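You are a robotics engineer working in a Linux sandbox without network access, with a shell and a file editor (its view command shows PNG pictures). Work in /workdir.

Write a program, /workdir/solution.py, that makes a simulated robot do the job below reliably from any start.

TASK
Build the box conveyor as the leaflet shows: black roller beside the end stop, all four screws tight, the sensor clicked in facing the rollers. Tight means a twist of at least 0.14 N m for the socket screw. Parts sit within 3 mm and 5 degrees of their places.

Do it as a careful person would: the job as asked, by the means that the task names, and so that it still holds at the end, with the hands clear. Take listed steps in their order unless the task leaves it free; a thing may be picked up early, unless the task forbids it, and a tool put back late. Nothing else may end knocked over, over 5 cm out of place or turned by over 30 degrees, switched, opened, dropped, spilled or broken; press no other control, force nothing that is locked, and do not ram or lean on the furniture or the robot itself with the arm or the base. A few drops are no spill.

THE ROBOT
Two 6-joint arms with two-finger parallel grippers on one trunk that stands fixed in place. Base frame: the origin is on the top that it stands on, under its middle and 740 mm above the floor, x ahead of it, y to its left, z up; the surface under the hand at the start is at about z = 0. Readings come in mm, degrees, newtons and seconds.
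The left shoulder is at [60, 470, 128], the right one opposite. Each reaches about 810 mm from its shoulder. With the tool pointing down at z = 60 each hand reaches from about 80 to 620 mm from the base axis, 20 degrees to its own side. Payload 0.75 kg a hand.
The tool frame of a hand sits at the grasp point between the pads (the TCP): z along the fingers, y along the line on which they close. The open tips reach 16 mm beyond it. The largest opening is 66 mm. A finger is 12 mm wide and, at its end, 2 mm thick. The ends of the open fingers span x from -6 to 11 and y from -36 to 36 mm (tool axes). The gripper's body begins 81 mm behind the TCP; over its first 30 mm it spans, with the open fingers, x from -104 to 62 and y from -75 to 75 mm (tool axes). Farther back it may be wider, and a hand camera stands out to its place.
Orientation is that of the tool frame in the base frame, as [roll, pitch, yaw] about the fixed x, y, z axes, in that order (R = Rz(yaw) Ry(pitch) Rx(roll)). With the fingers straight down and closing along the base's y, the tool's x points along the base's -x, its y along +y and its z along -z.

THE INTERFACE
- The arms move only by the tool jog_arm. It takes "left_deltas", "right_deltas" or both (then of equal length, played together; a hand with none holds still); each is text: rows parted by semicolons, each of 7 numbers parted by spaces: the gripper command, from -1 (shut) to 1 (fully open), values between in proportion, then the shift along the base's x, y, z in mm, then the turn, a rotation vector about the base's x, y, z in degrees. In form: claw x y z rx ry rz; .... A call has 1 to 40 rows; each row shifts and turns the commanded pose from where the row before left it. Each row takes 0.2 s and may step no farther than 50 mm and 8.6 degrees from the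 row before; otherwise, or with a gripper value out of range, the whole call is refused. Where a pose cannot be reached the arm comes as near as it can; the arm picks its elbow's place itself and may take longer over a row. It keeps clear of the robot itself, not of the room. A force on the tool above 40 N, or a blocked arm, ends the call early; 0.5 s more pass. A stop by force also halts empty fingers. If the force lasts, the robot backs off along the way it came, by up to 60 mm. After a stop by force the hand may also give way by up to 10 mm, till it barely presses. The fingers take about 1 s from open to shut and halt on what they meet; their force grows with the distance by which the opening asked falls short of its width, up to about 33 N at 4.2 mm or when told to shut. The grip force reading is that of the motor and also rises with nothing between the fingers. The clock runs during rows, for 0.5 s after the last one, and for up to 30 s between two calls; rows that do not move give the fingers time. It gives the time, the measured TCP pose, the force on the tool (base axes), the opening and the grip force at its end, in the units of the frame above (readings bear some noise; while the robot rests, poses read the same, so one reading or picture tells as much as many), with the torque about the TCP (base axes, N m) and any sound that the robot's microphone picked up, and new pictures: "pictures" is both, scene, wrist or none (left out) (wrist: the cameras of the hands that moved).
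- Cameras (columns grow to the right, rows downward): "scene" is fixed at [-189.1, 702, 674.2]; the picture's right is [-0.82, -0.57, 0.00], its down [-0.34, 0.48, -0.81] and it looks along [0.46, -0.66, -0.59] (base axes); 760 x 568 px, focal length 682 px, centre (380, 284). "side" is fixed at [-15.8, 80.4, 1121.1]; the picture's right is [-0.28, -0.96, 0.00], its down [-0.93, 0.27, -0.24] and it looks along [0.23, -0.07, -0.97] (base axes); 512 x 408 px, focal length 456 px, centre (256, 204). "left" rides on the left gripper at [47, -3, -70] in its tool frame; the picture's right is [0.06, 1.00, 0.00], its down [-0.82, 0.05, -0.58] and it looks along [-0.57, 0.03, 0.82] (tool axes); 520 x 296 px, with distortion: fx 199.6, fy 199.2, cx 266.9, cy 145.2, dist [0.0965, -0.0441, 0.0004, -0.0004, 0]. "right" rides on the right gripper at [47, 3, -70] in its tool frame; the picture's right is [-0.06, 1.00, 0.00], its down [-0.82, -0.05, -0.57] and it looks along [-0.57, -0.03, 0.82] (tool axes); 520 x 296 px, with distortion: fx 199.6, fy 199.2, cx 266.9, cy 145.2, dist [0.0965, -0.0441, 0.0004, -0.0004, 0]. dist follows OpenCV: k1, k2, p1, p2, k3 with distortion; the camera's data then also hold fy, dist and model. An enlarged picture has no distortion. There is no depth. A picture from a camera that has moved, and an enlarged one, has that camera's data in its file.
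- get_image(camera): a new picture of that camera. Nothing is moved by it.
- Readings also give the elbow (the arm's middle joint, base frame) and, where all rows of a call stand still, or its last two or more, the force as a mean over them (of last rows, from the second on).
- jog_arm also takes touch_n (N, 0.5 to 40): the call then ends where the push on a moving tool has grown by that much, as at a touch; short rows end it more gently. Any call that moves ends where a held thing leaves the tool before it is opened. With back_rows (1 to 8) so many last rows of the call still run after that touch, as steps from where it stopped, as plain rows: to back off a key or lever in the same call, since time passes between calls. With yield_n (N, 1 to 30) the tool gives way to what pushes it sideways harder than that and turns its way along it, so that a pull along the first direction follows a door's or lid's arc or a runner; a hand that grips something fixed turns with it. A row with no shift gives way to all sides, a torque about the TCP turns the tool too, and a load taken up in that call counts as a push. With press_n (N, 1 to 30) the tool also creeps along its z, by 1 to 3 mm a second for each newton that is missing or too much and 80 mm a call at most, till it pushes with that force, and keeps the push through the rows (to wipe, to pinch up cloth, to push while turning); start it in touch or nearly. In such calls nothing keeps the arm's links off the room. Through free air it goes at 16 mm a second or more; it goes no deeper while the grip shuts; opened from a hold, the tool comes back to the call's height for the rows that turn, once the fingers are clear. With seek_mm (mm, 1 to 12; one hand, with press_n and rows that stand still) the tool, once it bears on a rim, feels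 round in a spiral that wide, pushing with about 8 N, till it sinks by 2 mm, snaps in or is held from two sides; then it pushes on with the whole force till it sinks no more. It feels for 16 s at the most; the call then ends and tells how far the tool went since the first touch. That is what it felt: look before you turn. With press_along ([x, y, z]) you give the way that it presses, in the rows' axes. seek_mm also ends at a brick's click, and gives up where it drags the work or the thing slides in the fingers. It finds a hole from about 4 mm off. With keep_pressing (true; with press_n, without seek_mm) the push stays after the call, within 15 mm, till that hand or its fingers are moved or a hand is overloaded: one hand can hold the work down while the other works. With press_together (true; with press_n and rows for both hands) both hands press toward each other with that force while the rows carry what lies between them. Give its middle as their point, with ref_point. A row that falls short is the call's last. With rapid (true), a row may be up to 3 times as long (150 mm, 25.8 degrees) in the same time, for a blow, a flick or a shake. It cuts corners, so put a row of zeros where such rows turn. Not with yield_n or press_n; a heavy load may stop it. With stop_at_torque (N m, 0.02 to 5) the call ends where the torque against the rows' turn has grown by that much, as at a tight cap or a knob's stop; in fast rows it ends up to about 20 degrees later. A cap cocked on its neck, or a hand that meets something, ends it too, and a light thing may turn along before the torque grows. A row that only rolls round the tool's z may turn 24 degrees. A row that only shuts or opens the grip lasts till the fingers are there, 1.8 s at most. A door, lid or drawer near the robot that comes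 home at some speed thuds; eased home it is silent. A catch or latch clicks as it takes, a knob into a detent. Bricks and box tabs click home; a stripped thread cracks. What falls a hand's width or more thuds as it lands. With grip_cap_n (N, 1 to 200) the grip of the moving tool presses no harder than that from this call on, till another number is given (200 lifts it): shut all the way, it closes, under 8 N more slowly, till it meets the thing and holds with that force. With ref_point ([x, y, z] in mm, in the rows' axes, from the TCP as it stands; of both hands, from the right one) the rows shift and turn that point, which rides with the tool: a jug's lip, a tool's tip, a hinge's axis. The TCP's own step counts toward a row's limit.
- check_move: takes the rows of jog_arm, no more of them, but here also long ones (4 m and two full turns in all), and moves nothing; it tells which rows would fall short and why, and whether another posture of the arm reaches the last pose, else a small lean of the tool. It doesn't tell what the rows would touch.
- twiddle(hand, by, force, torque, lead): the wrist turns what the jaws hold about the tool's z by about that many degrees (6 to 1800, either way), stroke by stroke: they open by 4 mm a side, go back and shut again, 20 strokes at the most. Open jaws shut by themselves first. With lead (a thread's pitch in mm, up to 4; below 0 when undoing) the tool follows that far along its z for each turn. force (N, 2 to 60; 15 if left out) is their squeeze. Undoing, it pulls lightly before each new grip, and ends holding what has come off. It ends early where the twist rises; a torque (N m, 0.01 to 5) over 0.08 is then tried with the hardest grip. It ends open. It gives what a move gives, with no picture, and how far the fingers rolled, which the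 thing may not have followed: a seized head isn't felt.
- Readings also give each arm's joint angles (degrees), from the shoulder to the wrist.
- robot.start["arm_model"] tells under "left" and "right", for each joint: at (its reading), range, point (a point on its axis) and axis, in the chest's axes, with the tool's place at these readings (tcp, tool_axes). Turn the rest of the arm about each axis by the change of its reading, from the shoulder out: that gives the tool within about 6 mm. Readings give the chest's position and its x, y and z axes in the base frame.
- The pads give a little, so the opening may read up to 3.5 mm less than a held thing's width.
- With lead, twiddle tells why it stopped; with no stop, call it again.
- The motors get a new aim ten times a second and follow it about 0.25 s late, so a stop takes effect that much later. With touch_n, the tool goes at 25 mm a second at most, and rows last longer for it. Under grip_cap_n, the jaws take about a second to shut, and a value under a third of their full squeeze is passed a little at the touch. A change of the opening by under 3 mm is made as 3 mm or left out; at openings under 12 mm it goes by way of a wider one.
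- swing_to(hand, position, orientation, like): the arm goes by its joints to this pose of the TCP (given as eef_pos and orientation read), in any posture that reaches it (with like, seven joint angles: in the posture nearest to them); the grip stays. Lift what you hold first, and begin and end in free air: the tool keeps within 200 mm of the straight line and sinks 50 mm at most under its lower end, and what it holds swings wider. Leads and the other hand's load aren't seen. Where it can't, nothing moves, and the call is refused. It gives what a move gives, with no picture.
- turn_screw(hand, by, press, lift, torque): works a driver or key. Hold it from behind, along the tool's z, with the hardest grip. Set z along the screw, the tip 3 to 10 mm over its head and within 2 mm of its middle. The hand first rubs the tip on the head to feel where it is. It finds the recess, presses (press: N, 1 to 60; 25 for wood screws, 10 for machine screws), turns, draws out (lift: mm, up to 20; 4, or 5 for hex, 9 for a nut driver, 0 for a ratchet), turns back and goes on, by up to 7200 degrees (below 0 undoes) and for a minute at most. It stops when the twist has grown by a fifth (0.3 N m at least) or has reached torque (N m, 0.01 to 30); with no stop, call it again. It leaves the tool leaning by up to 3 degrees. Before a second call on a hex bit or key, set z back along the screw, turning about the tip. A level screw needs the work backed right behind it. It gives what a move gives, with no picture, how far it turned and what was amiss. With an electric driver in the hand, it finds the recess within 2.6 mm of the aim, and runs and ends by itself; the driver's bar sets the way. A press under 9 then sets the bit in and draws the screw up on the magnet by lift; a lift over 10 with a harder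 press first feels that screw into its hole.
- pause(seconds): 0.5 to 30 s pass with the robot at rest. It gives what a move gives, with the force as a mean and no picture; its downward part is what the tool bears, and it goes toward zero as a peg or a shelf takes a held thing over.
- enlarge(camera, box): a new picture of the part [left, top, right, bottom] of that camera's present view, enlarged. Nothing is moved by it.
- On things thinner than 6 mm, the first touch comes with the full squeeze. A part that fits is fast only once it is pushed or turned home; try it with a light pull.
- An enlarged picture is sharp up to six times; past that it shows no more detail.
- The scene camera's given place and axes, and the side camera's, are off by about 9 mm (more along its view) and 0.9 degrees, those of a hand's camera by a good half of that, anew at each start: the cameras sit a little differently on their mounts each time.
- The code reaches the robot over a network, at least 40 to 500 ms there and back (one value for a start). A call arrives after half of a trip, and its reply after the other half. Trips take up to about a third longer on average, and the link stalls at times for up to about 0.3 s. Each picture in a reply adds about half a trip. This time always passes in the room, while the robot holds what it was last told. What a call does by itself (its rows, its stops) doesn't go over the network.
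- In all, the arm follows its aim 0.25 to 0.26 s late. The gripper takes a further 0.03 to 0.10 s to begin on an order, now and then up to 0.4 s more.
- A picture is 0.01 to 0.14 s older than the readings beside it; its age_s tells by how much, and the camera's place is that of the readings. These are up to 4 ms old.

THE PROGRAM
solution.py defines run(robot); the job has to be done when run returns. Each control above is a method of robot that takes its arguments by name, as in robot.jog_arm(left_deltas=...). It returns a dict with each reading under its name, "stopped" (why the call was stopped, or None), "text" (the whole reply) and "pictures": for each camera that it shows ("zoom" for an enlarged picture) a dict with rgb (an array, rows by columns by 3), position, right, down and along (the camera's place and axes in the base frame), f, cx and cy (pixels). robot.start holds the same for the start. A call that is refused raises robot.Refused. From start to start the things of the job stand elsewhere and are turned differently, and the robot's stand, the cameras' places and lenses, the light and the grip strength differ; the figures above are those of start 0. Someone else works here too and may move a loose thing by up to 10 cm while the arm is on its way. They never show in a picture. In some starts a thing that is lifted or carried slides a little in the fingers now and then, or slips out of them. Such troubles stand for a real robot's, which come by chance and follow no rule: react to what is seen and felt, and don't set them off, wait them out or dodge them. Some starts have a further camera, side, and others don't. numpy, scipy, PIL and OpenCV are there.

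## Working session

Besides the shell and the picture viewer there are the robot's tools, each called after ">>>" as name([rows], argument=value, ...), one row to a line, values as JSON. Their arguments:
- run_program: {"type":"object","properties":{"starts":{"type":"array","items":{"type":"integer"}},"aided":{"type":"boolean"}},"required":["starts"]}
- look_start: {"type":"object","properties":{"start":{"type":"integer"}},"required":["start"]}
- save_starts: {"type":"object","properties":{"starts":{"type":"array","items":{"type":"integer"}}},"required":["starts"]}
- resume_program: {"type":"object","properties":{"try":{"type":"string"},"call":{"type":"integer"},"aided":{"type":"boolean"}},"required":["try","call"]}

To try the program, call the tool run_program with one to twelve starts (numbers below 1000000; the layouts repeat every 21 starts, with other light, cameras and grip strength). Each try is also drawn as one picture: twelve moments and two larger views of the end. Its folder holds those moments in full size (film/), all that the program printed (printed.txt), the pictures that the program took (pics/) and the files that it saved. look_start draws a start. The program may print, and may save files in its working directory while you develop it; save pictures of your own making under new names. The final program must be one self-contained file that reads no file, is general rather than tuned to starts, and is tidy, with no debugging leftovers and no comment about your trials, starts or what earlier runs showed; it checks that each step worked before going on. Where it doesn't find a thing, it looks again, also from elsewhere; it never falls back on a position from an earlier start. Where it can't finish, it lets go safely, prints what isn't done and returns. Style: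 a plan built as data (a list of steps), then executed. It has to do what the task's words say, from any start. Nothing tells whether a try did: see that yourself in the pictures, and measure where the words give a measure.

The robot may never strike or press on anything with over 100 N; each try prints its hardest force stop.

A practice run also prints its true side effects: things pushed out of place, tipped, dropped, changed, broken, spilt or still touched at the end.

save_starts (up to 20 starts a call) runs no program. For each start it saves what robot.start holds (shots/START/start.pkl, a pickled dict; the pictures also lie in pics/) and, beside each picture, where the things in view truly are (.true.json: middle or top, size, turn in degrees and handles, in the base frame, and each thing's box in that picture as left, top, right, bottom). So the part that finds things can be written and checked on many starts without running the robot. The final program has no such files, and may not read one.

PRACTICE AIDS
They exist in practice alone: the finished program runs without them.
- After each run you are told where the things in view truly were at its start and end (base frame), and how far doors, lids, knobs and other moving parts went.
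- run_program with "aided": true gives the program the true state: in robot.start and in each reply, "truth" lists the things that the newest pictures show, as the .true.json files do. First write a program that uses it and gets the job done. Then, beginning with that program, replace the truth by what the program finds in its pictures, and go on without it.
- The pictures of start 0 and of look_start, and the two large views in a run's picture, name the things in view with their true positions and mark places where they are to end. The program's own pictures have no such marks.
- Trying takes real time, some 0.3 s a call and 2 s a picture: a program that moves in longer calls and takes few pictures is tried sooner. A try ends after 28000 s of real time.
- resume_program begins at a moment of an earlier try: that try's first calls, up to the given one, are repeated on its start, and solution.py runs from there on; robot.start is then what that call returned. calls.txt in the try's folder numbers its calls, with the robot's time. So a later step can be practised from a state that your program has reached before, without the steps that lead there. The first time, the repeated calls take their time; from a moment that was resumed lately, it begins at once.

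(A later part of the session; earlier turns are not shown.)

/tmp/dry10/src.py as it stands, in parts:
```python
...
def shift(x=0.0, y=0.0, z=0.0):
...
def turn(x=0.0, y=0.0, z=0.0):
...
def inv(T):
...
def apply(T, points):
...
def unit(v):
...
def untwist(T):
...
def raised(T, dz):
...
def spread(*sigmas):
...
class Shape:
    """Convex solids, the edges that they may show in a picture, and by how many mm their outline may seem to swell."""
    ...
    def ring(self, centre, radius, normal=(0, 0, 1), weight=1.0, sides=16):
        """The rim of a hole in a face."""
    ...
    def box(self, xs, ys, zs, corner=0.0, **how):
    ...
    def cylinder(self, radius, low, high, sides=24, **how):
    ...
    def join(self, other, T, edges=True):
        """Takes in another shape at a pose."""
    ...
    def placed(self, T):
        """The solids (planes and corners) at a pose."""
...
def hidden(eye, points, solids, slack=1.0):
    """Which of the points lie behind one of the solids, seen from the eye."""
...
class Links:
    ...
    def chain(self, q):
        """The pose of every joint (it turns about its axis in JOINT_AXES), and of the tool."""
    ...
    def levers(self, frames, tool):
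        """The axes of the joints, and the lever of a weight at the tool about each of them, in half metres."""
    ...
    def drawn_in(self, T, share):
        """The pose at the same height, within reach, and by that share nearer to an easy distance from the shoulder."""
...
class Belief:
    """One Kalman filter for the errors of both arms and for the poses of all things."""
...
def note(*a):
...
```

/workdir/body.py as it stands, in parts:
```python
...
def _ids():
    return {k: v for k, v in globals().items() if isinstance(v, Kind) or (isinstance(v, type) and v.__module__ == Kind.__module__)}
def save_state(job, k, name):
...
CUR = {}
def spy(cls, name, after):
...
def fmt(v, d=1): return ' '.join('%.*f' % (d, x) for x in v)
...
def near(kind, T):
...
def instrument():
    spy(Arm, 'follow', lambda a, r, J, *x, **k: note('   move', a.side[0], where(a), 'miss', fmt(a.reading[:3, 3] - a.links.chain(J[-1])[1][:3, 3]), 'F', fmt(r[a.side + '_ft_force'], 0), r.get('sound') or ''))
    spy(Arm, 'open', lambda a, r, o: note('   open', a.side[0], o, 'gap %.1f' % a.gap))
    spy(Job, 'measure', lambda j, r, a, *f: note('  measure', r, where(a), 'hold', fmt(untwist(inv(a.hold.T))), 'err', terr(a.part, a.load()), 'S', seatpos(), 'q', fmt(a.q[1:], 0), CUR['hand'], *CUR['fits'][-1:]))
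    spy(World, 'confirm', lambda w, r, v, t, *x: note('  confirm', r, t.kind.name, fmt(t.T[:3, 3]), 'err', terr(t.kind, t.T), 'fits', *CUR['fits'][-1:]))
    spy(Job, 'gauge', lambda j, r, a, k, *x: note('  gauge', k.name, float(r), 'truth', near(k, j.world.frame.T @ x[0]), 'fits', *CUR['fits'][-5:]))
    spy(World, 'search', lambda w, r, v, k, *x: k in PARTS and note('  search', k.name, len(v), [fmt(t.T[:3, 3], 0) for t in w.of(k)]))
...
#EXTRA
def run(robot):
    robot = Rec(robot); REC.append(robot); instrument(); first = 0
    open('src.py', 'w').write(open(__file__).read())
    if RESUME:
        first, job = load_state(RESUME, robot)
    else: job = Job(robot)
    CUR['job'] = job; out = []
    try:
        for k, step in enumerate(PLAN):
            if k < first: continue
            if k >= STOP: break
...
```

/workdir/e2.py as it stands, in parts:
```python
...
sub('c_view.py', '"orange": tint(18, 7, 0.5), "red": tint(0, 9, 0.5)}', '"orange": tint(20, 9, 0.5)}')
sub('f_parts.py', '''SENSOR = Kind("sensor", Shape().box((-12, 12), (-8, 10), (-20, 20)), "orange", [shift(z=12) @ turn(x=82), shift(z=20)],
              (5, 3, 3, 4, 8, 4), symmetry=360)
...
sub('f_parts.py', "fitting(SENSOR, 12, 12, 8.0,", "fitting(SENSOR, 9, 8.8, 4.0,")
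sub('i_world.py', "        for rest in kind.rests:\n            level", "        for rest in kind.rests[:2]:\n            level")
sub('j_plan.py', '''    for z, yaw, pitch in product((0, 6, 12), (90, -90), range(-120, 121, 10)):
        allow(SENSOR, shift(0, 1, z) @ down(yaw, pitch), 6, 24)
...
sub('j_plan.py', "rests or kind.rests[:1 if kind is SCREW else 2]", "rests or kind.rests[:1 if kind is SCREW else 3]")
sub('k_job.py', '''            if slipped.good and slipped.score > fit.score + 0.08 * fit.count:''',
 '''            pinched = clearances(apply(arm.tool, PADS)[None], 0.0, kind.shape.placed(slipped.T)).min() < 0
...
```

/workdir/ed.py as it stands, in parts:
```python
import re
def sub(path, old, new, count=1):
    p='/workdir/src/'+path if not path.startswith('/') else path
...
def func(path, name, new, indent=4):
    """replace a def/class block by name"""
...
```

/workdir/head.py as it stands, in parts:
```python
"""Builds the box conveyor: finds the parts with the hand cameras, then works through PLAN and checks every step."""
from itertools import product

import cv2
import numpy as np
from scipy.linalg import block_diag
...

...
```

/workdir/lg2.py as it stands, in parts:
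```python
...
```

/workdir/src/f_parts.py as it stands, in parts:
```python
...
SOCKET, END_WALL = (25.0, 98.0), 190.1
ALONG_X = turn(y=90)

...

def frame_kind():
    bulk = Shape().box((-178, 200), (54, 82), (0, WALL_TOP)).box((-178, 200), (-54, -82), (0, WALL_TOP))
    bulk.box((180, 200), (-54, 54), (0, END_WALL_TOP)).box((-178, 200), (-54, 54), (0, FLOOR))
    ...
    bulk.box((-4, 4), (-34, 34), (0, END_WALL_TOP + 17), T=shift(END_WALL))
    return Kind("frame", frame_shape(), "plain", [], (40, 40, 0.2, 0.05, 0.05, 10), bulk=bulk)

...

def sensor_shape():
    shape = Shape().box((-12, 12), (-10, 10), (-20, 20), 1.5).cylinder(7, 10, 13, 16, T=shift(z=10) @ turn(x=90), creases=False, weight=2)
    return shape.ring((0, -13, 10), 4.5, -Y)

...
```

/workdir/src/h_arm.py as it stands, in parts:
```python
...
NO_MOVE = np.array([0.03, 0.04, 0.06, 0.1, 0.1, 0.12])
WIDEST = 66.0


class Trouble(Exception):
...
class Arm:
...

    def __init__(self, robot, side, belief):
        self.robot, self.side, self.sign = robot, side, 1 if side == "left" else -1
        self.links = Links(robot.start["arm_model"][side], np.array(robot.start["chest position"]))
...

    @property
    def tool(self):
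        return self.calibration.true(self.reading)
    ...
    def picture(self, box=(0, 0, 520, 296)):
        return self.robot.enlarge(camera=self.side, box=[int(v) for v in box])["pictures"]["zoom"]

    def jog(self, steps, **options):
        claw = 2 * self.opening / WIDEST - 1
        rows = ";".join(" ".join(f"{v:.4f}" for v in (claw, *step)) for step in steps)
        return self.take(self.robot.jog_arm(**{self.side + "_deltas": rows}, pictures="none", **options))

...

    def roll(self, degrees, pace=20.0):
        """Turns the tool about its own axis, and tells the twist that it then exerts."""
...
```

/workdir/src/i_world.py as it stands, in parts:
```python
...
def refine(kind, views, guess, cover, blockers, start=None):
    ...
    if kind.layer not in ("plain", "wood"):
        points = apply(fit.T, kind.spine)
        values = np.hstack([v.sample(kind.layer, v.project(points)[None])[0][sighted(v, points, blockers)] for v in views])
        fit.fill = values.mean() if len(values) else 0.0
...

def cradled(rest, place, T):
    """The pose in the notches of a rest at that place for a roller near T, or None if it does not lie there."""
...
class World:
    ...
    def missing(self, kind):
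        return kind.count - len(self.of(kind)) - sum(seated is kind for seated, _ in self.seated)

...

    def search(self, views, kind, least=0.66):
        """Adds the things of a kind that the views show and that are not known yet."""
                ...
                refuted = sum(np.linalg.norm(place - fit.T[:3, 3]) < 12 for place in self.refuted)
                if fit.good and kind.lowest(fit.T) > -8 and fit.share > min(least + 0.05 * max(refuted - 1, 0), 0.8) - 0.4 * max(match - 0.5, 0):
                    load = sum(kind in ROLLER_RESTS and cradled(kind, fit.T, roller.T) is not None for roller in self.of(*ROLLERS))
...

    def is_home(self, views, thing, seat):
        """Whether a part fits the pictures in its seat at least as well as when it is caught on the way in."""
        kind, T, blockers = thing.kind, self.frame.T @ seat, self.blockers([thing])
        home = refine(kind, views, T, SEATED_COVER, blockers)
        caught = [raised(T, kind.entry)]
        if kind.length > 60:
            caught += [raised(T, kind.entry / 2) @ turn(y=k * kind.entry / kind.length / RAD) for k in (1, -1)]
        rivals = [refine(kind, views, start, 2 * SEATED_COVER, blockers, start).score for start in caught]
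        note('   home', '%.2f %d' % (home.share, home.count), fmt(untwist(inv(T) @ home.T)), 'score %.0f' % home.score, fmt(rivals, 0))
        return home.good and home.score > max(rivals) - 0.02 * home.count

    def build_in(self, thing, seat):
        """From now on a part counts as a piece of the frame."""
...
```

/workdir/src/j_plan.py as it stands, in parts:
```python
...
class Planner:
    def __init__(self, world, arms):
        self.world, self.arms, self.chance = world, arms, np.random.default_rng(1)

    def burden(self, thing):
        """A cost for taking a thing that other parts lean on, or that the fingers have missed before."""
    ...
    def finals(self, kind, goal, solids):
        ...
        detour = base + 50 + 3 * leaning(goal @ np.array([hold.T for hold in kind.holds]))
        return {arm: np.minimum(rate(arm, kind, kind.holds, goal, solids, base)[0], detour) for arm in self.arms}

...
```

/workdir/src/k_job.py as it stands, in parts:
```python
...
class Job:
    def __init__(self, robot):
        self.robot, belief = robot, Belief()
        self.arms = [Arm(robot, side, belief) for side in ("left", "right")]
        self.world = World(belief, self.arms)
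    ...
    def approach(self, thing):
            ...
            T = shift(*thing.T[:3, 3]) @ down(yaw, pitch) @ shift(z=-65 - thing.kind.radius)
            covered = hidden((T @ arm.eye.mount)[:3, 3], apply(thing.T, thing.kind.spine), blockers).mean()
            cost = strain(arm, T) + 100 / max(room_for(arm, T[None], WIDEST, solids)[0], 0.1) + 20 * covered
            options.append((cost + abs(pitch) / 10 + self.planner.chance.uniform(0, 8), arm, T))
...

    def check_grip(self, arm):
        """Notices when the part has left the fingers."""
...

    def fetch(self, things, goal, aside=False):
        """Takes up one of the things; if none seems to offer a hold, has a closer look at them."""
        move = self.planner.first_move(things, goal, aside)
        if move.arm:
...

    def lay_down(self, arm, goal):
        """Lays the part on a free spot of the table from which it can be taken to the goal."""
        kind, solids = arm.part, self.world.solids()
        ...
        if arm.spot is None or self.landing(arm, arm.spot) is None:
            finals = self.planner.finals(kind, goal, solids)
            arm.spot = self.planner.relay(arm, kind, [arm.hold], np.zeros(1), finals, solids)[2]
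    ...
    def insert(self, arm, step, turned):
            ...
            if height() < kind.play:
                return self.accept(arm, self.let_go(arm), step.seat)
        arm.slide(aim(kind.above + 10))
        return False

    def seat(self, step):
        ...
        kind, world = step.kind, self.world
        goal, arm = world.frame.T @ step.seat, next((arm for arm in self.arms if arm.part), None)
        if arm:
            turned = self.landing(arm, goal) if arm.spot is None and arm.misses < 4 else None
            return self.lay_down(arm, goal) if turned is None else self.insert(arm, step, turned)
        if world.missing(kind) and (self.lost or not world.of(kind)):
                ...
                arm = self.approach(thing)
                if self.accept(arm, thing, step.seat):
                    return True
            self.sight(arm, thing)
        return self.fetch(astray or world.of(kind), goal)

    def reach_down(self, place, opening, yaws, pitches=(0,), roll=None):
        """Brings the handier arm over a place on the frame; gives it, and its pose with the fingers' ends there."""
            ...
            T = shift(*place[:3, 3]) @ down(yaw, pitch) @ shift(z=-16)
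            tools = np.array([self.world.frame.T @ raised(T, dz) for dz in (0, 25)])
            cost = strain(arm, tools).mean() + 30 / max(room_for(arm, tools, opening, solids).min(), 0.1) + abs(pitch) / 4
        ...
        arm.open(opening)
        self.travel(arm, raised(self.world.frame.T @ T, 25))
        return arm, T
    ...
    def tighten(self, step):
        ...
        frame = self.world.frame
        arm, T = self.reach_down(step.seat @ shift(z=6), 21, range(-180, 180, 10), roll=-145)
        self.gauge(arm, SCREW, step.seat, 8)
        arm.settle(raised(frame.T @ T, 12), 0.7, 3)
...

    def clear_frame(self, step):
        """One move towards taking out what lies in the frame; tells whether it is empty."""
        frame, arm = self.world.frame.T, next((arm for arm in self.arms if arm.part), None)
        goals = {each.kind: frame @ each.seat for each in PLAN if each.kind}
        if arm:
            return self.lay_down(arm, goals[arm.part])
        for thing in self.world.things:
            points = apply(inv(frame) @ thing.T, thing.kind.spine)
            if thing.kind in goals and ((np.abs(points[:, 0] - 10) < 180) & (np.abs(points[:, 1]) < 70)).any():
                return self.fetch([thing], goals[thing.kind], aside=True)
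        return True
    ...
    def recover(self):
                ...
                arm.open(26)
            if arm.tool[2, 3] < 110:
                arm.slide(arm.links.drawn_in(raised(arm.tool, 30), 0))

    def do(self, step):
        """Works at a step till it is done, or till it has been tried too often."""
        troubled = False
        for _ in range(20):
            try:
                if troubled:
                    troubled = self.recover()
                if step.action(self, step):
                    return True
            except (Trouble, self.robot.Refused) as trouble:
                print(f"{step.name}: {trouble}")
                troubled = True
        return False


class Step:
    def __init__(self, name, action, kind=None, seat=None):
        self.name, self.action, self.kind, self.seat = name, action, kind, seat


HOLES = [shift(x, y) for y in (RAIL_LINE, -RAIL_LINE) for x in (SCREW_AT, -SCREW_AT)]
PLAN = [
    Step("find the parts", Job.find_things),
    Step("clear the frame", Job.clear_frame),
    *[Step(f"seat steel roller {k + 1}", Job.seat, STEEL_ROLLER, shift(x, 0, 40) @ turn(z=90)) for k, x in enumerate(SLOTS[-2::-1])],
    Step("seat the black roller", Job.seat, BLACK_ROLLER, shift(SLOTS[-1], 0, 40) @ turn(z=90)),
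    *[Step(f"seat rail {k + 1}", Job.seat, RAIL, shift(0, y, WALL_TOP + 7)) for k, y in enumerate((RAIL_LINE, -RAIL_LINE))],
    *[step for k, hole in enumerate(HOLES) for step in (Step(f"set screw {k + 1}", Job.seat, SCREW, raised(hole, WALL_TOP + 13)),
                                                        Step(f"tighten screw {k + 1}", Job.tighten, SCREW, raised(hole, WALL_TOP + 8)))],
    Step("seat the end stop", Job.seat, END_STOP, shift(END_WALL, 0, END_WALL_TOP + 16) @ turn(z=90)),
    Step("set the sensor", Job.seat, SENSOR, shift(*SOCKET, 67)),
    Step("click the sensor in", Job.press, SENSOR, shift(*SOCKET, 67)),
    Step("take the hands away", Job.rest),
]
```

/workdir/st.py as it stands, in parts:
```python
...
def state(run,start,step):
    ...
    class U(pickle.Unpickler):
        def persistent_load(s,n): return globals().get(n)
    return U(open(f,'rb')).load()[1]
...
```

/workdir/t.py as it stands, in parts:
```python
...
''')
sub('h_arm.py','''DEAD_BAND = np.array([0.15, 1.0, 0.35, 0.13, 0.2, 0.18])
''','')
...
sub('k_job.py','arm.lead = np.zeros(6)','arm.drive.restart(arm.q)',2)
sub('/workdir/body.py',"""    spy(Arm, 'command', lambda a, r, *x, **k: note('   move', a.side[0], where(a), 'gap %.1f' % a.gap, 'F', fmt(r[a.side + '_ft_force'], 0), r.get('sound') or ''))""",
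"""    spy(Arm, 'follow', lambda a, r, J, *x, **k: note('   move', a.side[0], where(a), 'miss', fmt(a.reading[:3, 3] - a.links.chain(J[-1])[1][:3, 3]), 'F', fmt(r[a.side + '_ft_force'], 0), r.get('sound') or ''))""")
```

View /workdir/o.png

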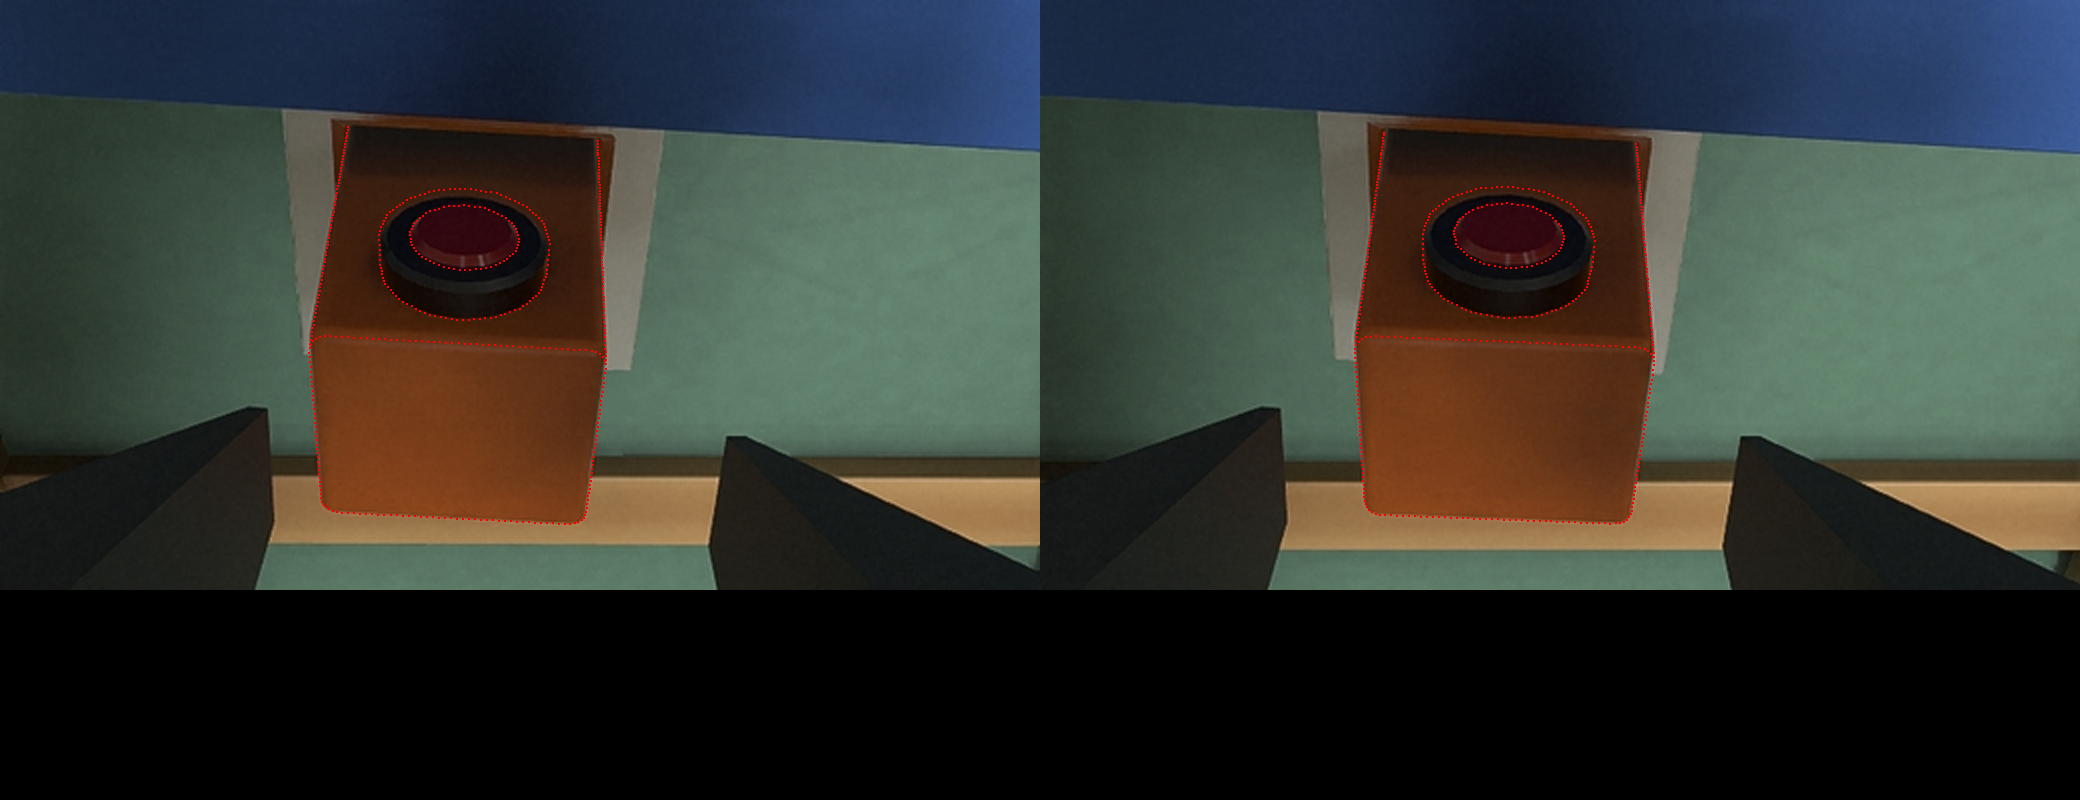

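```bash
cd /workdir && cat ed.py && cat > e1.py <<'E'
from ed import *
sub('f_parts.py','''def sensor_shape():
    shape = Shape().box((-12, 12), (-10, 10), (-20, 20), 1.5).cylinder(7, 10, 13, 16, T=shift(z=10) @ turn(x=90), creases=False, weight=2)
    return shape.ring((0, -13, 10), 4.5, -Y)''','''def sensor_shape():
    shape = Shape().box((-12, 12), (-10, 10), (-20, 20), 1.5).cylinder(6.7, 10, 12.7, 16, T=shift(z=10) @ turn(x=90), creases=False, weight=2)
    return shape.ring(LENS, 4.3, -Y)''')
sub('f_parts.py','''ALONG_X = turn(y=90)''','''LENS, ALONG_X = np.array([0, -13.4, 10]), turn(y=90)''')
sub('i_world.py','''        points = apply(fit.T, kind.spine)
        values = np.hstack([v.sample(kind.layer, v.project(points)[None])[0][sighted(v, points, blockers)] for v in views])''','''        points, covers = apply(fit.T, kind.spine), blockers + kind.shape.placed(fit.T)[1:] * (kind is SENSOR)
        values = np.hstack([v.sample(kind.layer, v.project(points)[None])[0][sighted(v, points, covers)] for v in views])''')
sub('i_world.py','''def cradled(''','''def faces(T, eye):
    """Whether a sensor at this pose turns its lens towards the eye."""
    return unit(apply(inv(T), eye) - LENS)[1] < -0.3


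def shows_lens(view, T):
    """Whether a view shows something other than the orange housing where the lens of a sensor at this pose belongs."""
    points = apply(T, LENS + 3 * np.array([X, -X, Z, -Z]))
    return faces(T, view.T[:3, 3]) and sighted(view, points, []).all() and view.sample("orange", view.project(points)[None]).mean() < 0.3


def cradled(''')
func('i_world.py','is_home','''def is_home(self, views, thing, seat):
    """Whether a part fits the pictures in its seat at least as well as when it is caught on the way in."""
    kind, T, blockers = thing.kind, self.frame.T @ seat, self.blockers([thing])
    homes = [refine(kind, views, raised(T, -depth), SEATED_COVER, blockers) for depth in ((0, 2.5, 5) if kind is SCREW else (0,))]
    home, caught = max(homes, key=lambda f: f.score), [raised(T, kind.entry)]
    if kind.length > 60:
        caught += [raised(T, kind.entry / 2) @ turn(y=k * kind.entry / kind.length / RAD) for k in (1, -1)]
    rivals = [refine(kind, views, start, 2 * SEATED_COVER, blockers, start).score for start in caught]
    note('   home', '%.2f %d %.1f' % (home.share, home.count, home.fill), fmt(untwist(inv(T) @ home.T)), 'score %.0f' % home.score, fmt(rivals, 0))
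    return home.good and home.score > max(rivals) - 0.02 * home.count and (kind is not SENSOR or shows_lens(views[-1], home.T))
''',4)
func('i_world.py','build_in','''def build_in(self, thing, step):
    """From now on a part counts as a piece of the frame."""
    self.remove(thing)
    self.seated.append(step)
    self.frame.kind = frame_kind(self.seated)

def take_out(self, step):
    """A part that was seated counts as a loose thing again."""
    self.seated.remove(step)
    self.frame.kind = frame_kind(self.seated)
    self.add(step.kind, self.frame.T @ step.seat)
''',4)
sub('i_world.py','sum(seated is kind for seated, _ in self.seated)','sum(step.kind is kind for step in self.seated)')
sub('f_parts.py','''def frame_kind():
''','''def frame_kind(seated=()):
    """The frame with the parts of these steps on it."""
''')
sub('f_parts.py','''    return Kind("frame", frame_shape(), "plain",''','''    shape = frame_shape()
    for step in seated:
        bulk.join(step.kind.bulk, step.seat)
        if step.kind.length > 60:
            shape.join(step.kind.shape, step.seat, step.kind not in ROLLERS)
    return Kind("frame", shape, "plain",''')
sub('i_world.py','''                if fit.good and kind.lowest(fit.T) > -8 and fit.share''','''                if fit.good and self.can_rest(kind, fit.T) and fit.share''')
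sub('i_world.py','''    def search(self, views''','''    def can_rest(self, kind, T):
        """Whether a thing can be at this pose: not in the table, and a screw on its tip only in its holder."""
        if kind is SCREW and T[2, 2] > 0.7:
            return all((np.abs(apply(inv(holder.T), T[:3, 3])[:2]) < (98, 12)).all() for holder in self.of(HOLDER))
        return kind.lowest(T) > -8

    def search(self, views''')
# arm
sub('h_arm.py','''WIDEST = 66.0
''','''WIDEST = 66.0
STIFFNESS = np.array([2.7, 2.7, 2.7, 0.4, 0.4, 0.4])  # N m per degree
''')
sub('h_arm.py','''    def __init__(self, robot, side, belief):
        self.robot, self.side, self.sign = robot, side, 1 if side == "left" else -1''','''    def __init__(self, robot, side, belief, sounds):
        self.robot, self.side, self.sign, self.sounds = robot, side, 1 if side == "left" else -1, sounds''')
sub('h_arm.py','''        return self.robot.enlarge(camera=self.side, box=[int(v) for v in box])["pictures"]["zoom"]
''','''        return self.listen(self.robot.enlarge(camera=self.side, box=[int(v) for v in box]))["pictures"]["zoom"]
''')
sub('h_arm.py','''        return self.take(self.robot.jog_arm(**{self.side + "_deltas": rows}, pictures="none", **options))''','''        return self.take(self.listen(self.robot.jog_arm(**{self.side + "_deltas": rows}, pictures="none")))''')
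sub('h_arm.py','def jog(self, steps, **options):','def jog(self, steps):')
sub('h_arm.py','''    @property
    def tool(self):''','''    def listen(self, reply):
        self.sounds += re.findall("[a-z]+", str(reply.get("heard", "")))
        return reply

    @property
    def tool(self):''')
sub('h_arm.py','''    def roll(self''','''    def push(self, q, force):
        """Leads each joint from these angles by just so much that the blocked tool pushes straight down, with about that force."""
        torques = self.links.levers(*self.links.chain(q))[1] * force / 2
        self.command([q + self.drive.lead(q, np.sign(torques) * (np.abs(torques) > 0.1)) + torques / STIFFNESS], 4.0)

    def roll(self''')
s=open('head.py').read().replace('from itertools','import re\nfrom itertools'); open('head.py','w').write(s)
# planner
sub('j_plan.py','''        self.world, self.arms, self.chance = world, arms, np.random.default_rng(1)
''','''        self.world, self.arms, self.chance = world, arms, np.random.default_rng(1)
        self.failures = dict.fromkeys(arms, 0)
''')
sub('j_plan.py','''np.minimum(rate(arm, kind, kind.holds, goal, solids, base)[0], detour) for''','''np.minimum(rate(arm, kind, kind.holds, goal, solids, base + 4 * self.failures[arm])[0], detour) for''')
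# job
sub('k_job.py','''        self.robot, belief = robot, Belief()
        self.arms = [Arm(robot, side, belief) for''','''        self.robot, self.sounds, belief = robot, [], Belief()
        self.arms = [Arm(robot, side, belief, self.sounds) for''')
sub('k_job.py','''            covered = hidden((T @ arm.eye.mount)[:3, 3], apply(thing.T, thing.kind.spine), blockers).mean()
''','''            eye = (T @ arm.eye.mount)[:3, 3]
            covered = hidden(eye, apply(thing.T, thing.kind.spine), blockers).mean() + (thing.kind is SENSOR and not faces(thing.T, eye))
''')
func('k_job.py','accept','''def accept(self, arm, thing, step):
    """Looks whether a thing is home in the seat of a step, and if so counts it to the frame."""
    home = self.world.is_home(self.look_at(arm, thing), thing, step.seat)
    if home:
        self.world.build_in(thing, step)
    return home
''',4)
sub('k_job.py','self.accept(arm, self.let_go(arm), step.seat)','self.accept(arm, self.let_go(arm), step)')
sub('k_job.py','self.accept(arm, thing, step.seat)','self.accept(arm, thing, step)')
sub('k_job.py','''        arm.slide(aim(kind.above + 10))
        return False''','''        self.planner.failures[arm] += 1
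        arm.slide(aim(kind.above + 10))
        return False''')
sub('k_job.py','arm.spot is None and arm.misses < 4','arm.spot is None and arm.misses < 3')
sub('k_job.py','''    def reach_down(self, place, opening, yaws, pitches=(0,), roll=None):''','''    def reach_down(self, place, over, opening, yaws, pitches=(0,), roll=None):''')
sub('k_job.py','for dz in (0, 25)])','for dz in (0, over)])')
sub('k_job.py','raised(self.world.frame.T @ T, 25))','raised(self.world.frame.T @ T, over))')
sub('k_job.py','step.seat @ shift(z=6), 21,','step.seat @ shift(z=6), 25, 21,')
func('k_job.py','gauge','''def gauge(self, arm, step):
    """How far the head of a screw that has been set stands over the rail."""
    frame, halfway = self.world.frame, raised(step.seat, 4)
    views = self.pictures(arm, np.vstack([corners for _, corners in SCREW.shape.placed(frame.T @ halfway)]))
    self.world.observe(views, frame)
    cover, blockers = spread(0.7, 0.7, 4, 2, 2, 0.01), self.world.blockers()
    fits = [refine(SCREW, views, frame.T @ halfway, cover, blockers, frame.T @ raised(step.seat, z)) for z in np.linspace(0, 8, 4)]
    fit = max(fits, key=lambda f: f.score)
    if not fit.good:
        self.world.take_out(step.after)
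        raise Trouble("the screw cannot be made out in its hole")
    return (inv(frame.T @ step.seat) @ fit.T)[2, 3]
''',4)
s=open('src/k_job.py').read().replace('self.gauge(arm, SCREW, step.seat, 8)','self.gauge(arm, step)'); open('src/k_job.py','w').write(s)
func('k_job.py','press','''def snapped(self):
    """Whether the sensor has been heard to snap in, and not to pop out since."""
    return [sound for sound in self.sounds if sound in ("snap", "pop")][-1:] == ["snap"]

def click(self, step):
    """Grips the sensor low down and pushes it straight into its socket, harder and harder; tells whether it is fast."""
    if self.snapped():
        return True
    frame = self.world.frame
    arm, T = self.reach_down(step.seat @ shift(z=-3), BACK_OFF, 52, (90, -90), (0, 4, -4, 8, -8, 14, -14, 20, -20))
    self.world.observe(self.pictures(arm), frame)
    arm.slide(raised(frame.T @ T, 25))
    self.world.observe(self.pictures(arm), frame)
    goal = frame.T @ T @ shift(-2.0)
    arm.settle(raised(goal, 8), 0.7, 3)
    arm.slide(goal, pace=4)
    arm.relax()
    try:
        arm.open(0)
        if abs(arm.gap - 23) > 2:
            self.world.take_out(step.after)
            raise Trouble("the sensor does not stand in its socket")
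        q = arm.q
        for force in (5, 9, 13, 17, 22):
            if not self.snapped():
                arm.push(q, force)
        arm.relax()
    finally:
        arm.open(52)
    arm.slide(raised(goal, BACK_OFF))
    return self.snapped()
''',4)
sub('k_job.py','''            if arm.tool[2, 3] < 110:
                arm.slide(arm.links.drawn_in(raised(arm.tool, 30), 0))''','''            if arm.tool[2, 3] < 110:
                arm.slide(arm.links.drawn_in(raised(arm.tool, BACK_OFF), 0))''')
func('k_job.py','do','''def do(self, step):
    """Works at a step till it is done, or till it has been tried too often."""
    troubled, self.planner.failures = False, dict.fromkeys(self.arms, 0)
    for _ in range(20):
        try:
            if troubled:
                troubled = self.recover()
            if step.after and step.after not in self.world.seated and not self.do(step.after):
                break
            if step.action(self, step):
                return True
        except (Trouble, self.robot.Refused) as trouble:
            print(f"{step.name}: {trouble}")
            troubled = True
    return False

def put_away(self, step):
    """One move towards empty hands; tells whether they are empty."""
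    arm = self.loaded()
    return self.lay_down(arm) if arm else True
''',4)
sub('k_job.py','''    def check_grip(self''','''    def loaded(self):
        """The arm that holds a part, if any."""
        return next((arm for arm in self.arms if arm.part), None)

    def goal_of(self, kind):
        """Where the next part of a kind belongs."""
        return self.world.frame.T @ next(step.seat for step in PLAN if step.kind is kind and step not in self.world.seated)

    def check_grip(self''')
sub('k_job.py','''    def lay_down(self, arm, goal):
        """Lays the part on a free spot of the table from which it can be taken to the goal."""''','''    def lay_down(self, arm):
        """Lays the part on a free spot of the table from which it can be taken to its seat."""''')
sub('k_job.py','finals = self.planner.finals(kind, goal, solids)','finals = self.planner.finals(kind, self.goal_of(kind), solids)')
sub('k_job.py','''goal, arm = world.frame.T @ step.seat, next((arm for arm in self.arms if arm.part), None)''','''goal, arm = world.frame.T @ step.seat, self.loaded()''')
sub('k_job.py','self.lay_down(arm, goal) if turned','self.lay_down(arm) if turned')
sub('k_job.py','''    def fetch(self, things, goal, aside=False):''','''    def fetch(self, things, aside=False):''')
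sub('k_job.py','first_move(things, goal, aside)','first_move(things, self.goal_of(things[0].kind), aside)')
sub('k_job.py','self.fetch(astray or world.of(kind), goal)','self.fetch(astray or world.of(kind))')
func('k_job.py','clear_frame','''def clear_frame(self, step):
    """One move towards taking out what lies in the frame; tells whether it is empty."""
    if self.loaded():
        return self.lay_down(self.loaded())
    for thing in self.world.of(*PARTS):
        points = apply(inv(self.world.frame.T) @ thing.T, thing.kind.spine)
        if ((np.abs(points[:, 0] - 10) < 180) & (np.abs(points[:, 1]) < 70)).any():
            return self.fetch([thing], aside=True)
    return True
''',4)
s=open('src/k_job.py').read(); s=s[:s.index('class Step:')]+'''class Step:
    """What to do, with which kind of part, where that belongs on the frame, and which step must have seated it."""

    def __init__(self, name, action, kind=None, seat=None, after=None):
        self.name, self.action, self.kind, self.seat, self.after = name, action, kind, seat, after


def set_and_fasten(name, kind, seat, verb, action, depth):
    first = Step(f"set {name}", Job.seat, kind, raised(seat, depth))
    return first, Step(f"{verb} {name}", action, seat=seat, after=first)


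HOLES = [shift(x, y, WALL_TOP + 8) for y in (RAIL_LINE, -RAIL_LINE) for x in (SCREW_AT, -SCREW_AT)]
PLAN = [
    Step("find the parts", Job.find_things),
    Step("clear the frame", Job.clear_frame),
    *[Step(f"seat steel roller {k + 1}", Job.seat, STEEL_ROLLER, shift(x, 0, 40) @ turn(z=90)) for k, x in enumerate(SLOTS[-2::-1])],
    Step("seat the black roller", Job.seat, BLACK_ROLLER, shift(SLOTS[-1], 0, 40) @ turn(z=90)),
    *[Step(f"seat rail {k + 1}", Job.seat, RAIL, shift(0, y, WALL_TOP + 7)) for k, y in enumerate((RAIL_LINE, -RAIL_LINE))],
    *[step for k, hole in enumerate(HOLES) for step in set_and_fasten(f"screw {k + 1}", SCREW, hole, "tighten", Job.tighten, 5)],
    Step("seat the end stop", Job.seat, END_STOP, shift(END_WALL, 0, END_WALL_TOP + 16) @ turn(z=90)),
    *set_and_fasten("the sensor", SENSOR, shift(*SOCKET, 66), "click in", Job.click, 1),
    Step("take the hands away", Job.rest),
]
GIVING_UP = [Step("put down what is held", Job.put_away), PLAN[-1]]
'''
open('src/k_job.py','w').write(s)
open('tail.py','w').write('''def run(robot):
    job = Job(robot)
    for k, step in enumerate(PLAN):
        if not job.do(step):
            for last in GIVING_UP:
                job.do(last)
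            print("Not done:", ", ".join(left.name for left in PLAN[k:]))
            return
    print("The conveyor is built.")
''')
E
cp -r src src_bak_0025 && python3 e1.py && python3 - <<'E'
import re
s=open('/workdir/body.py').read()
s=s.replace("if isinstance(v, Kind) or (isinstance(v, type) and v.__module__ == Kind.__module__)}","if isinstance(v, Kind) or (isinstance(v, type) and v.__module__ == Kind.__module__)} | {'PLAN%d' % k: s for k, s in enumerate(PLAN)}")
s=s.replace("note('  gauge', k.name, float(r), 'truth', near(k, j.world.frame.T @ x[0]), 'fits', *CUR['fits'][-5:]))","note('  gauge', float(r), 'truth', near(SCREW, j.world.frame.T @ k.seat), 'fits', *CUR['fits'][-5:]))")
s=s.replace("r.get('sound') or ''","r.get('heard') or ''")
s=s.replace("    spy(Arm, 'open',","    spy(Arm, 'push', lambda a, r, q, f: note('   push', f, fmt(a.reading[:3, 3]), a.sounds[-2:], near(SENSOR, a.tool)))\n    spy(Arm, 'open',")
open('/workdir/body.py','w').write(s)
s=open('/workdir/st.py').read()
s=s.replace("return globals().get(n)","return PLAN[int(n[4:])] if n.startswith('PLAN') else globals().get(n)")
open('/workdir/st.py','w').write(s)
E
./mk.sh && python3 -c "
from dev import *
print([s.name for s in PLAN])"; cat t2.py t3.py; ls shots
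```

```text
import re
def sub(path, old, new, count=1):
    p='/workdir/src/'+path if not path.startswith('/') else path
    s=open(p).read()
    assert s.count(old)>=1, ('missing', path, old[:70])
    assert count!=1 or s.count(old)==1, ('many', path, old[:70])
    open(p,'w').write(s.replace(old,new))
def func(path, name, new, indent=4):
    """replace a def/class block by name"""
    p='/workdir/src/'+path
    s=open(p).read(); pad=' '*indent
    m=re.search(r'^%s(def|class) %s\b.*\n((%s .*|)\n)*'%(pad,name,pad),s+'\n',re.M)
    assert m, name
    old=m.group(0).rstrip('\n')
    open(p,'w').write(s.replace(old,new.strip('\n')))
from dev import *
from sv import survey_views
import sys
def world(st):
    B,arms,V,truth=survey_views(11,st); things,room,top,xs=pickle.load(open('w%d.pkl'%st,'rb'))
    for a,x in zip(arms,xs): a.calibration.x=x; a.calibration.x[40:]=0
    for v in V: v.eye.correct(v)
    K={(k.name,k.length):k for k in LARGE+(frame_kind(),SCREW)}
    W=World(B,arms); W.room=room; W.top=top; W.bare=Chart(V,'table',0,4)
    for n,l,T in things: W.add(K[n,l],T)
    W.frame=W.things[0]
    return W,arms
def desc(m):
    T=m.tool(); return '%s%s %.0f t%.0f%s'%(m.arm.side[0].upper(),'' if m.spot is None else '>(%d,%d)'%tuple(m.spot[:2,3]),m.cost,np.degrees(np.arccos(-T[2,2])),'n' if m.hold.opening-m.hold.width<10 else '')
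for st in map(int,sys.argv[1:] if __name__=="__main__" else []):
    W,arms=world(st); P=Planner(W,arms); t0=time.time(); print('--',st,W.frame.T[:2,3],end=' ')
    for step in PLAN:
        if step.action is Job.clear_frame:
            goals={e.kind:W.frame.T@e.seat for e in PLAN if e.kind}
            for thing in W.things:
                pts=apply(inv(W.frame.T)@thing.T,thing.kind.spine)
                if thing.kind in goals and ((np.abs(pts[:,0]-10)<180)&(np.abs(pts[:,1])<70)).any():
                    try: m=P.first_move([thing],goals[thing.kind],True); print('clear',desc(m),end='; '); thing.T=m.spot
                    except Trouble as e: print(e)
        if step.action is not Job.seat: continue
        print(step.kind.name[:3],end=' ')
        for k in range(3):
            try: m=P.first_move(W.of(step.kind),W.frame.T@step.seat)
            except Trouble as e: print('FAIL',end='; '); break
            print(desc(m),end='; ' if m.spot is None else ' ')
            if m.spot is None: W.build_in(m.thing,step.seat); break
            m.thing.T=m.spot
    print('%.0fs'%(time.time()-t0))
from t2 import *
for st in map(int,sys.argv[1:]):
    W,arms=world(st); P=Planner(W,arms); print('--',st)
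    for t in W.things:
        if t.kind in PARTS:
            c=[rate(a,t.kind,t.kind.holds,t.T,W.solids([t]))[0].min() for a in arms]; f=[rate(a,t.kind,t.kind.holds,t.T,TABLE)[0].min() for a in arms]
            if min(c)>8 or P.burden(t):
                lifted = np.array([apply(raised(t.T, dz), t.kind.spine) for dz in (12, 24)])
                who=[(o.kind.name,clearances(lifted,0.4*t.kind.radius,o.solids()).min().round(1)) for o in W.things if o is not t and clearances(lifted,0.4*t.kind.radius,o.solids()).min()<0]
                print(t.kind.name,t.T[:3,3].round(),np.round(c),np.round(f),P.burden(t),who)
0
1
10
11
12
13
14
15
16
17
18
19
2
3
4
5
6
7
8
9Traceback (most recent call last):
  File "<string>", line 2, in <module>
    from dev import *
  File "/workdir/dev.py", line 4, in <module>
    for _f in sorted(glob.glob('/workdir/src/*.py')): exec(compile(open(_f).read(),_f,'exec'))
                                                      ~~~~^^^^^^^^^^^^^^^^^^^^^^^^^^^^^^^^^^^^
  File "/workdir/src/k_job.py", line 460, in <module>
    Step("find the parts", Job.find_things),
                           ^^^^^^^^^^^^^^^
AttributeError: type object 'Job' has no attribute 'find_things'
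```

```bash
cd /workdir && rm -rf src && cp -r src_bak_0025 src && sed -i '/^import re$/d' head.py && python3 - <<'E'
s=open('ed.py').read()
s=s.replace("    open(p,'w').write(s.replace(old,new.strip('\\n')))","    import textwrap\n    new=textwrap.indent(textwrap.dedent(new),pad)\n    open(p,'w').write(s.replace(old,new.strip('\\n')))")
open('ed.py','w').write(s)
E
python3 e1.py && ./mk.sh && python3 -c "
from dev import *
print([s.name for s in PLAN])"; head -5 head.py; cat su.py; cat sv.py; cat dry.py | head -60
```

```text
['find the parts', 'clear the frame', 'seat steel roller 1', 'seat steel roller 2', 'seat steel roller 3', 'seat steel roller 4', 'seat steel roller 5', 'seat steel roller 6', 'seat the black roller', 'seat rail 1', 'seat rail 2', 'set screw 1', 'tighten screw 1', 'set screw 2', 'tighten screw 2', 'set screw 3', 'tighten screw 3', 'set screw 4', 'tighten screw 4', 'seat the end stop', 'set the sensor', 'click in the sensor', 'take the hands away']
"""Builds the box conveyor: finds the parts with the hand cameras, then works through PLAN and checks every step."""
import re
from itertools import product

import cv2
from sv import *
NAME={'brake roller':'black roller','guide rail':'rail','socket screw':'screw','box sensor':'sensor'}
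def detect(st,n=11):
    B,arms,V,truth=survey_views(n,st); W=World(B,arms)
    for a in arms:
        vs=[v for v in V if v.eye is a.eye]
        assert W.find_frame([vs[2],vs[0],vs[4]])
        for k in (4,3,0,1,5,7,8,9,6): W.observe([vs[k]],W.frame)
    W.find_room([v.eye.correct(v) for v in V])
    W.find_all(V)
    return W,arms,V,truth
if __name__=='__main__':
  import sys
  for st in map(int,sys.argv[1:]):
    t0=time.time(); W,arms,V,truth=detect(st); print('--',st,'%.1fs'%(time.time()-t0),'missing',[k.name for k in LARGE+(SCREW,) if W.missing(k)],end=' ')
    P=W.of(*PARTS); A=np.array([t.T[:3,3] for t in P]); B=np.array([min([x['centre'] for x in truth if NAME.get(x['name'],x['name'])==t.kind.name]+[[999]*3],key=lambda c:np.linalg.norm(c-t.T[:3,3])) for t in P])
    M=cv2.estimateAffinePartial2D(A[:,:2].astype('f'),B[:,:2].astype('f'),ransacReprojThreshold=4)[0]; D=np.c_[A[:,:2]@M[:,:2].T+M[:,2],A[:,2]]-B
    for t,d in zip(P,D): print('%s %.0f/%.0f'%(t.kind.name[:3],np.hypot(*d[:2]),d[2]),end=' ')
    print()
    pickle.dump(([(t.kind.name,t.kind.length,t.T) for t in W.things],W.room,W.top,[a.calibration.x for a in arms]),open('w%d.pkl'%st,'wb'))
from dev import *
from lg2 import calls
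class Fake:
    def __init__(s,start): s.start=start
def survey_views(n,st):
    C=list(calls(n,st)); B=Belief(); arms=[Arm(Fake(C[0][2]),s,B) for s in('left','right')]; V=[]; truth={}
    for _,_,r in C:
        for t in r.get('truth',[]) or []:
            t=t[2] if isinstance(t,tuple) else t
            if 'centre' in t: truth[(t['name'],tuple(t['centre']))]=t
    for a in arms:
        P=[r['pictures']['zoom'] for nm,k,r in C if nm=='enlarge' and k['camera']==a.side]
        a.share=a.eye.tune(P[:5],66); V+=[a.eye.view(p,66) for p in P if p['f']<300]
    return B,arms,V,list(truth.values())
# dry run against the logged survey of another run, to catch plain errors
import runpy,os,sys
from lg2 import calls
class Refused(Exception): pass
class R:
    Refused=Refused
    def __init__(s,n,st): s.it=calls(n,st); s.start=next(s.it)[2]
    def skip(s,n):
        for _ in range(n): s.start=dict(s.start,**{k:v for k,v in next(s.it)[2].items() if k!='pictures'})
    def __getattr__(s,name):
        def f(**k):
            nm,kk,r=next(s.it)
            assert nm==name,(nm,name)
            if 'refused' in r: raise Refused(r['refused'])
            return r
        return f
if __name__=='__main__':
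    os.makedirs('/tmp/dry',exist_ok=True); os.chdir('/tmp/dry')
    runpy.run_path(sys.argv[3] if len(sys.argv)>3 else '/workdir/solution.py')['run'](R(int(sys.argv[1]),int(sys.argv[2])))
```

```bash
cd /workdir && sed -i 's/Arm(Fake(C\[0\]\[2\]),s,B)/Arm(Fake(C[0][2]),s,B,[])/' sv.py && ls runs | grep ^011 | tr '\n' ' '; S=$(ls runs | grep ^011 | sed 's/.*start//'); echo $S | xargs -n 3 -P 2 timeout 560 python3 su.py 2>&1 | cut -c1-250
```

```text
011_start0 011_start10 011_start12 011_start13 011_start3 011_start4 011_start5 011_start9 -- 0 61.5s missing [] rai 2/1 rai 1/2 ste 1/0 ste 1/0 ste 1/3 ste 1/0 ste 1/0 ste 1/-0 bla 0/0 end 1/0 sen 1/1 scr 0/1 scr 1/-0 scr 1/1 scr 2/0 
-- 10 59.6s missing [] rai 2/-1 rai 1/-0 ste 0/0 ste 1/-0 ste 0/0 ste 0/0 ste 1/0 ste 1/-0 bla 0/-0 end 0/0 sen 1/2 scr 1/-2 scr 0/-1 scr 2/-2 scr 1/1 
-- 12 60.7s missing [] rai 1/0 rai 0/-1 ste 0/0 ste 0/0 ste 0/0 ste 1/0 ste 1/-0 ste 1/0 bla 0/0 end 0/0 sen 1/2 scr 0/-2 scr 0/-2 scr 1/-2 scr 0/1 
-- 13 64.6s missing [] rai 0/-1 rai 4/-4 ste 0/0 ste 2/0 ste 0/-0 ste 0/0 ste 1/0 ste 1/0 bla 2/0 end 1/0 sen 0/2 scr 1/-3 scr 0/-3 scr 0/-1 scr 1/1 
-- 3 55.7s missing [] rai 1/1 rai 0/-2 ste 0/0 ste 0/-0 ste 1/0 ste 1/0 ste 1/1 ste 1/0 bla 0/-0 end 0/0 sen 1/2 scr 0/1 scr 0/-3 scr 1/-3 scr 1/1 
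-- 4 61.4s missing [] rai 1/-1 rai 1/-2 ste 0/0 ste 0/0 ste 0/0 ste 1/0 ste 1/0 ste 2/-0 bla 1/0 end 0/0 sen 0/2 scr 1/-3 scr 1/1 scr 0/-2 scr 1/-1 
-- 5 62.0s missing ['roller rest'] rai 0/0 rai 0/0 ste 1/0 ste 2/-8 ste 0/0 ste 1/-8 ste 1/0 ste 2/-0 bla 0/-8 end 0/0 sen 1/2 scr 1/-2 scr 0/1 scr 1/-3 scr 1/1 
-- 9 59.6s missing [] rai 1/-1 rai 1/-0 ste 1/0 ste 0/0 ste 1/0 ste 0/0 ste 1/-0 ste 3/0 bla 1/0 end 0/0 sen 1/2 scr 1/1 scr 0/-1 scr 0/1 scr 1/-2 
```

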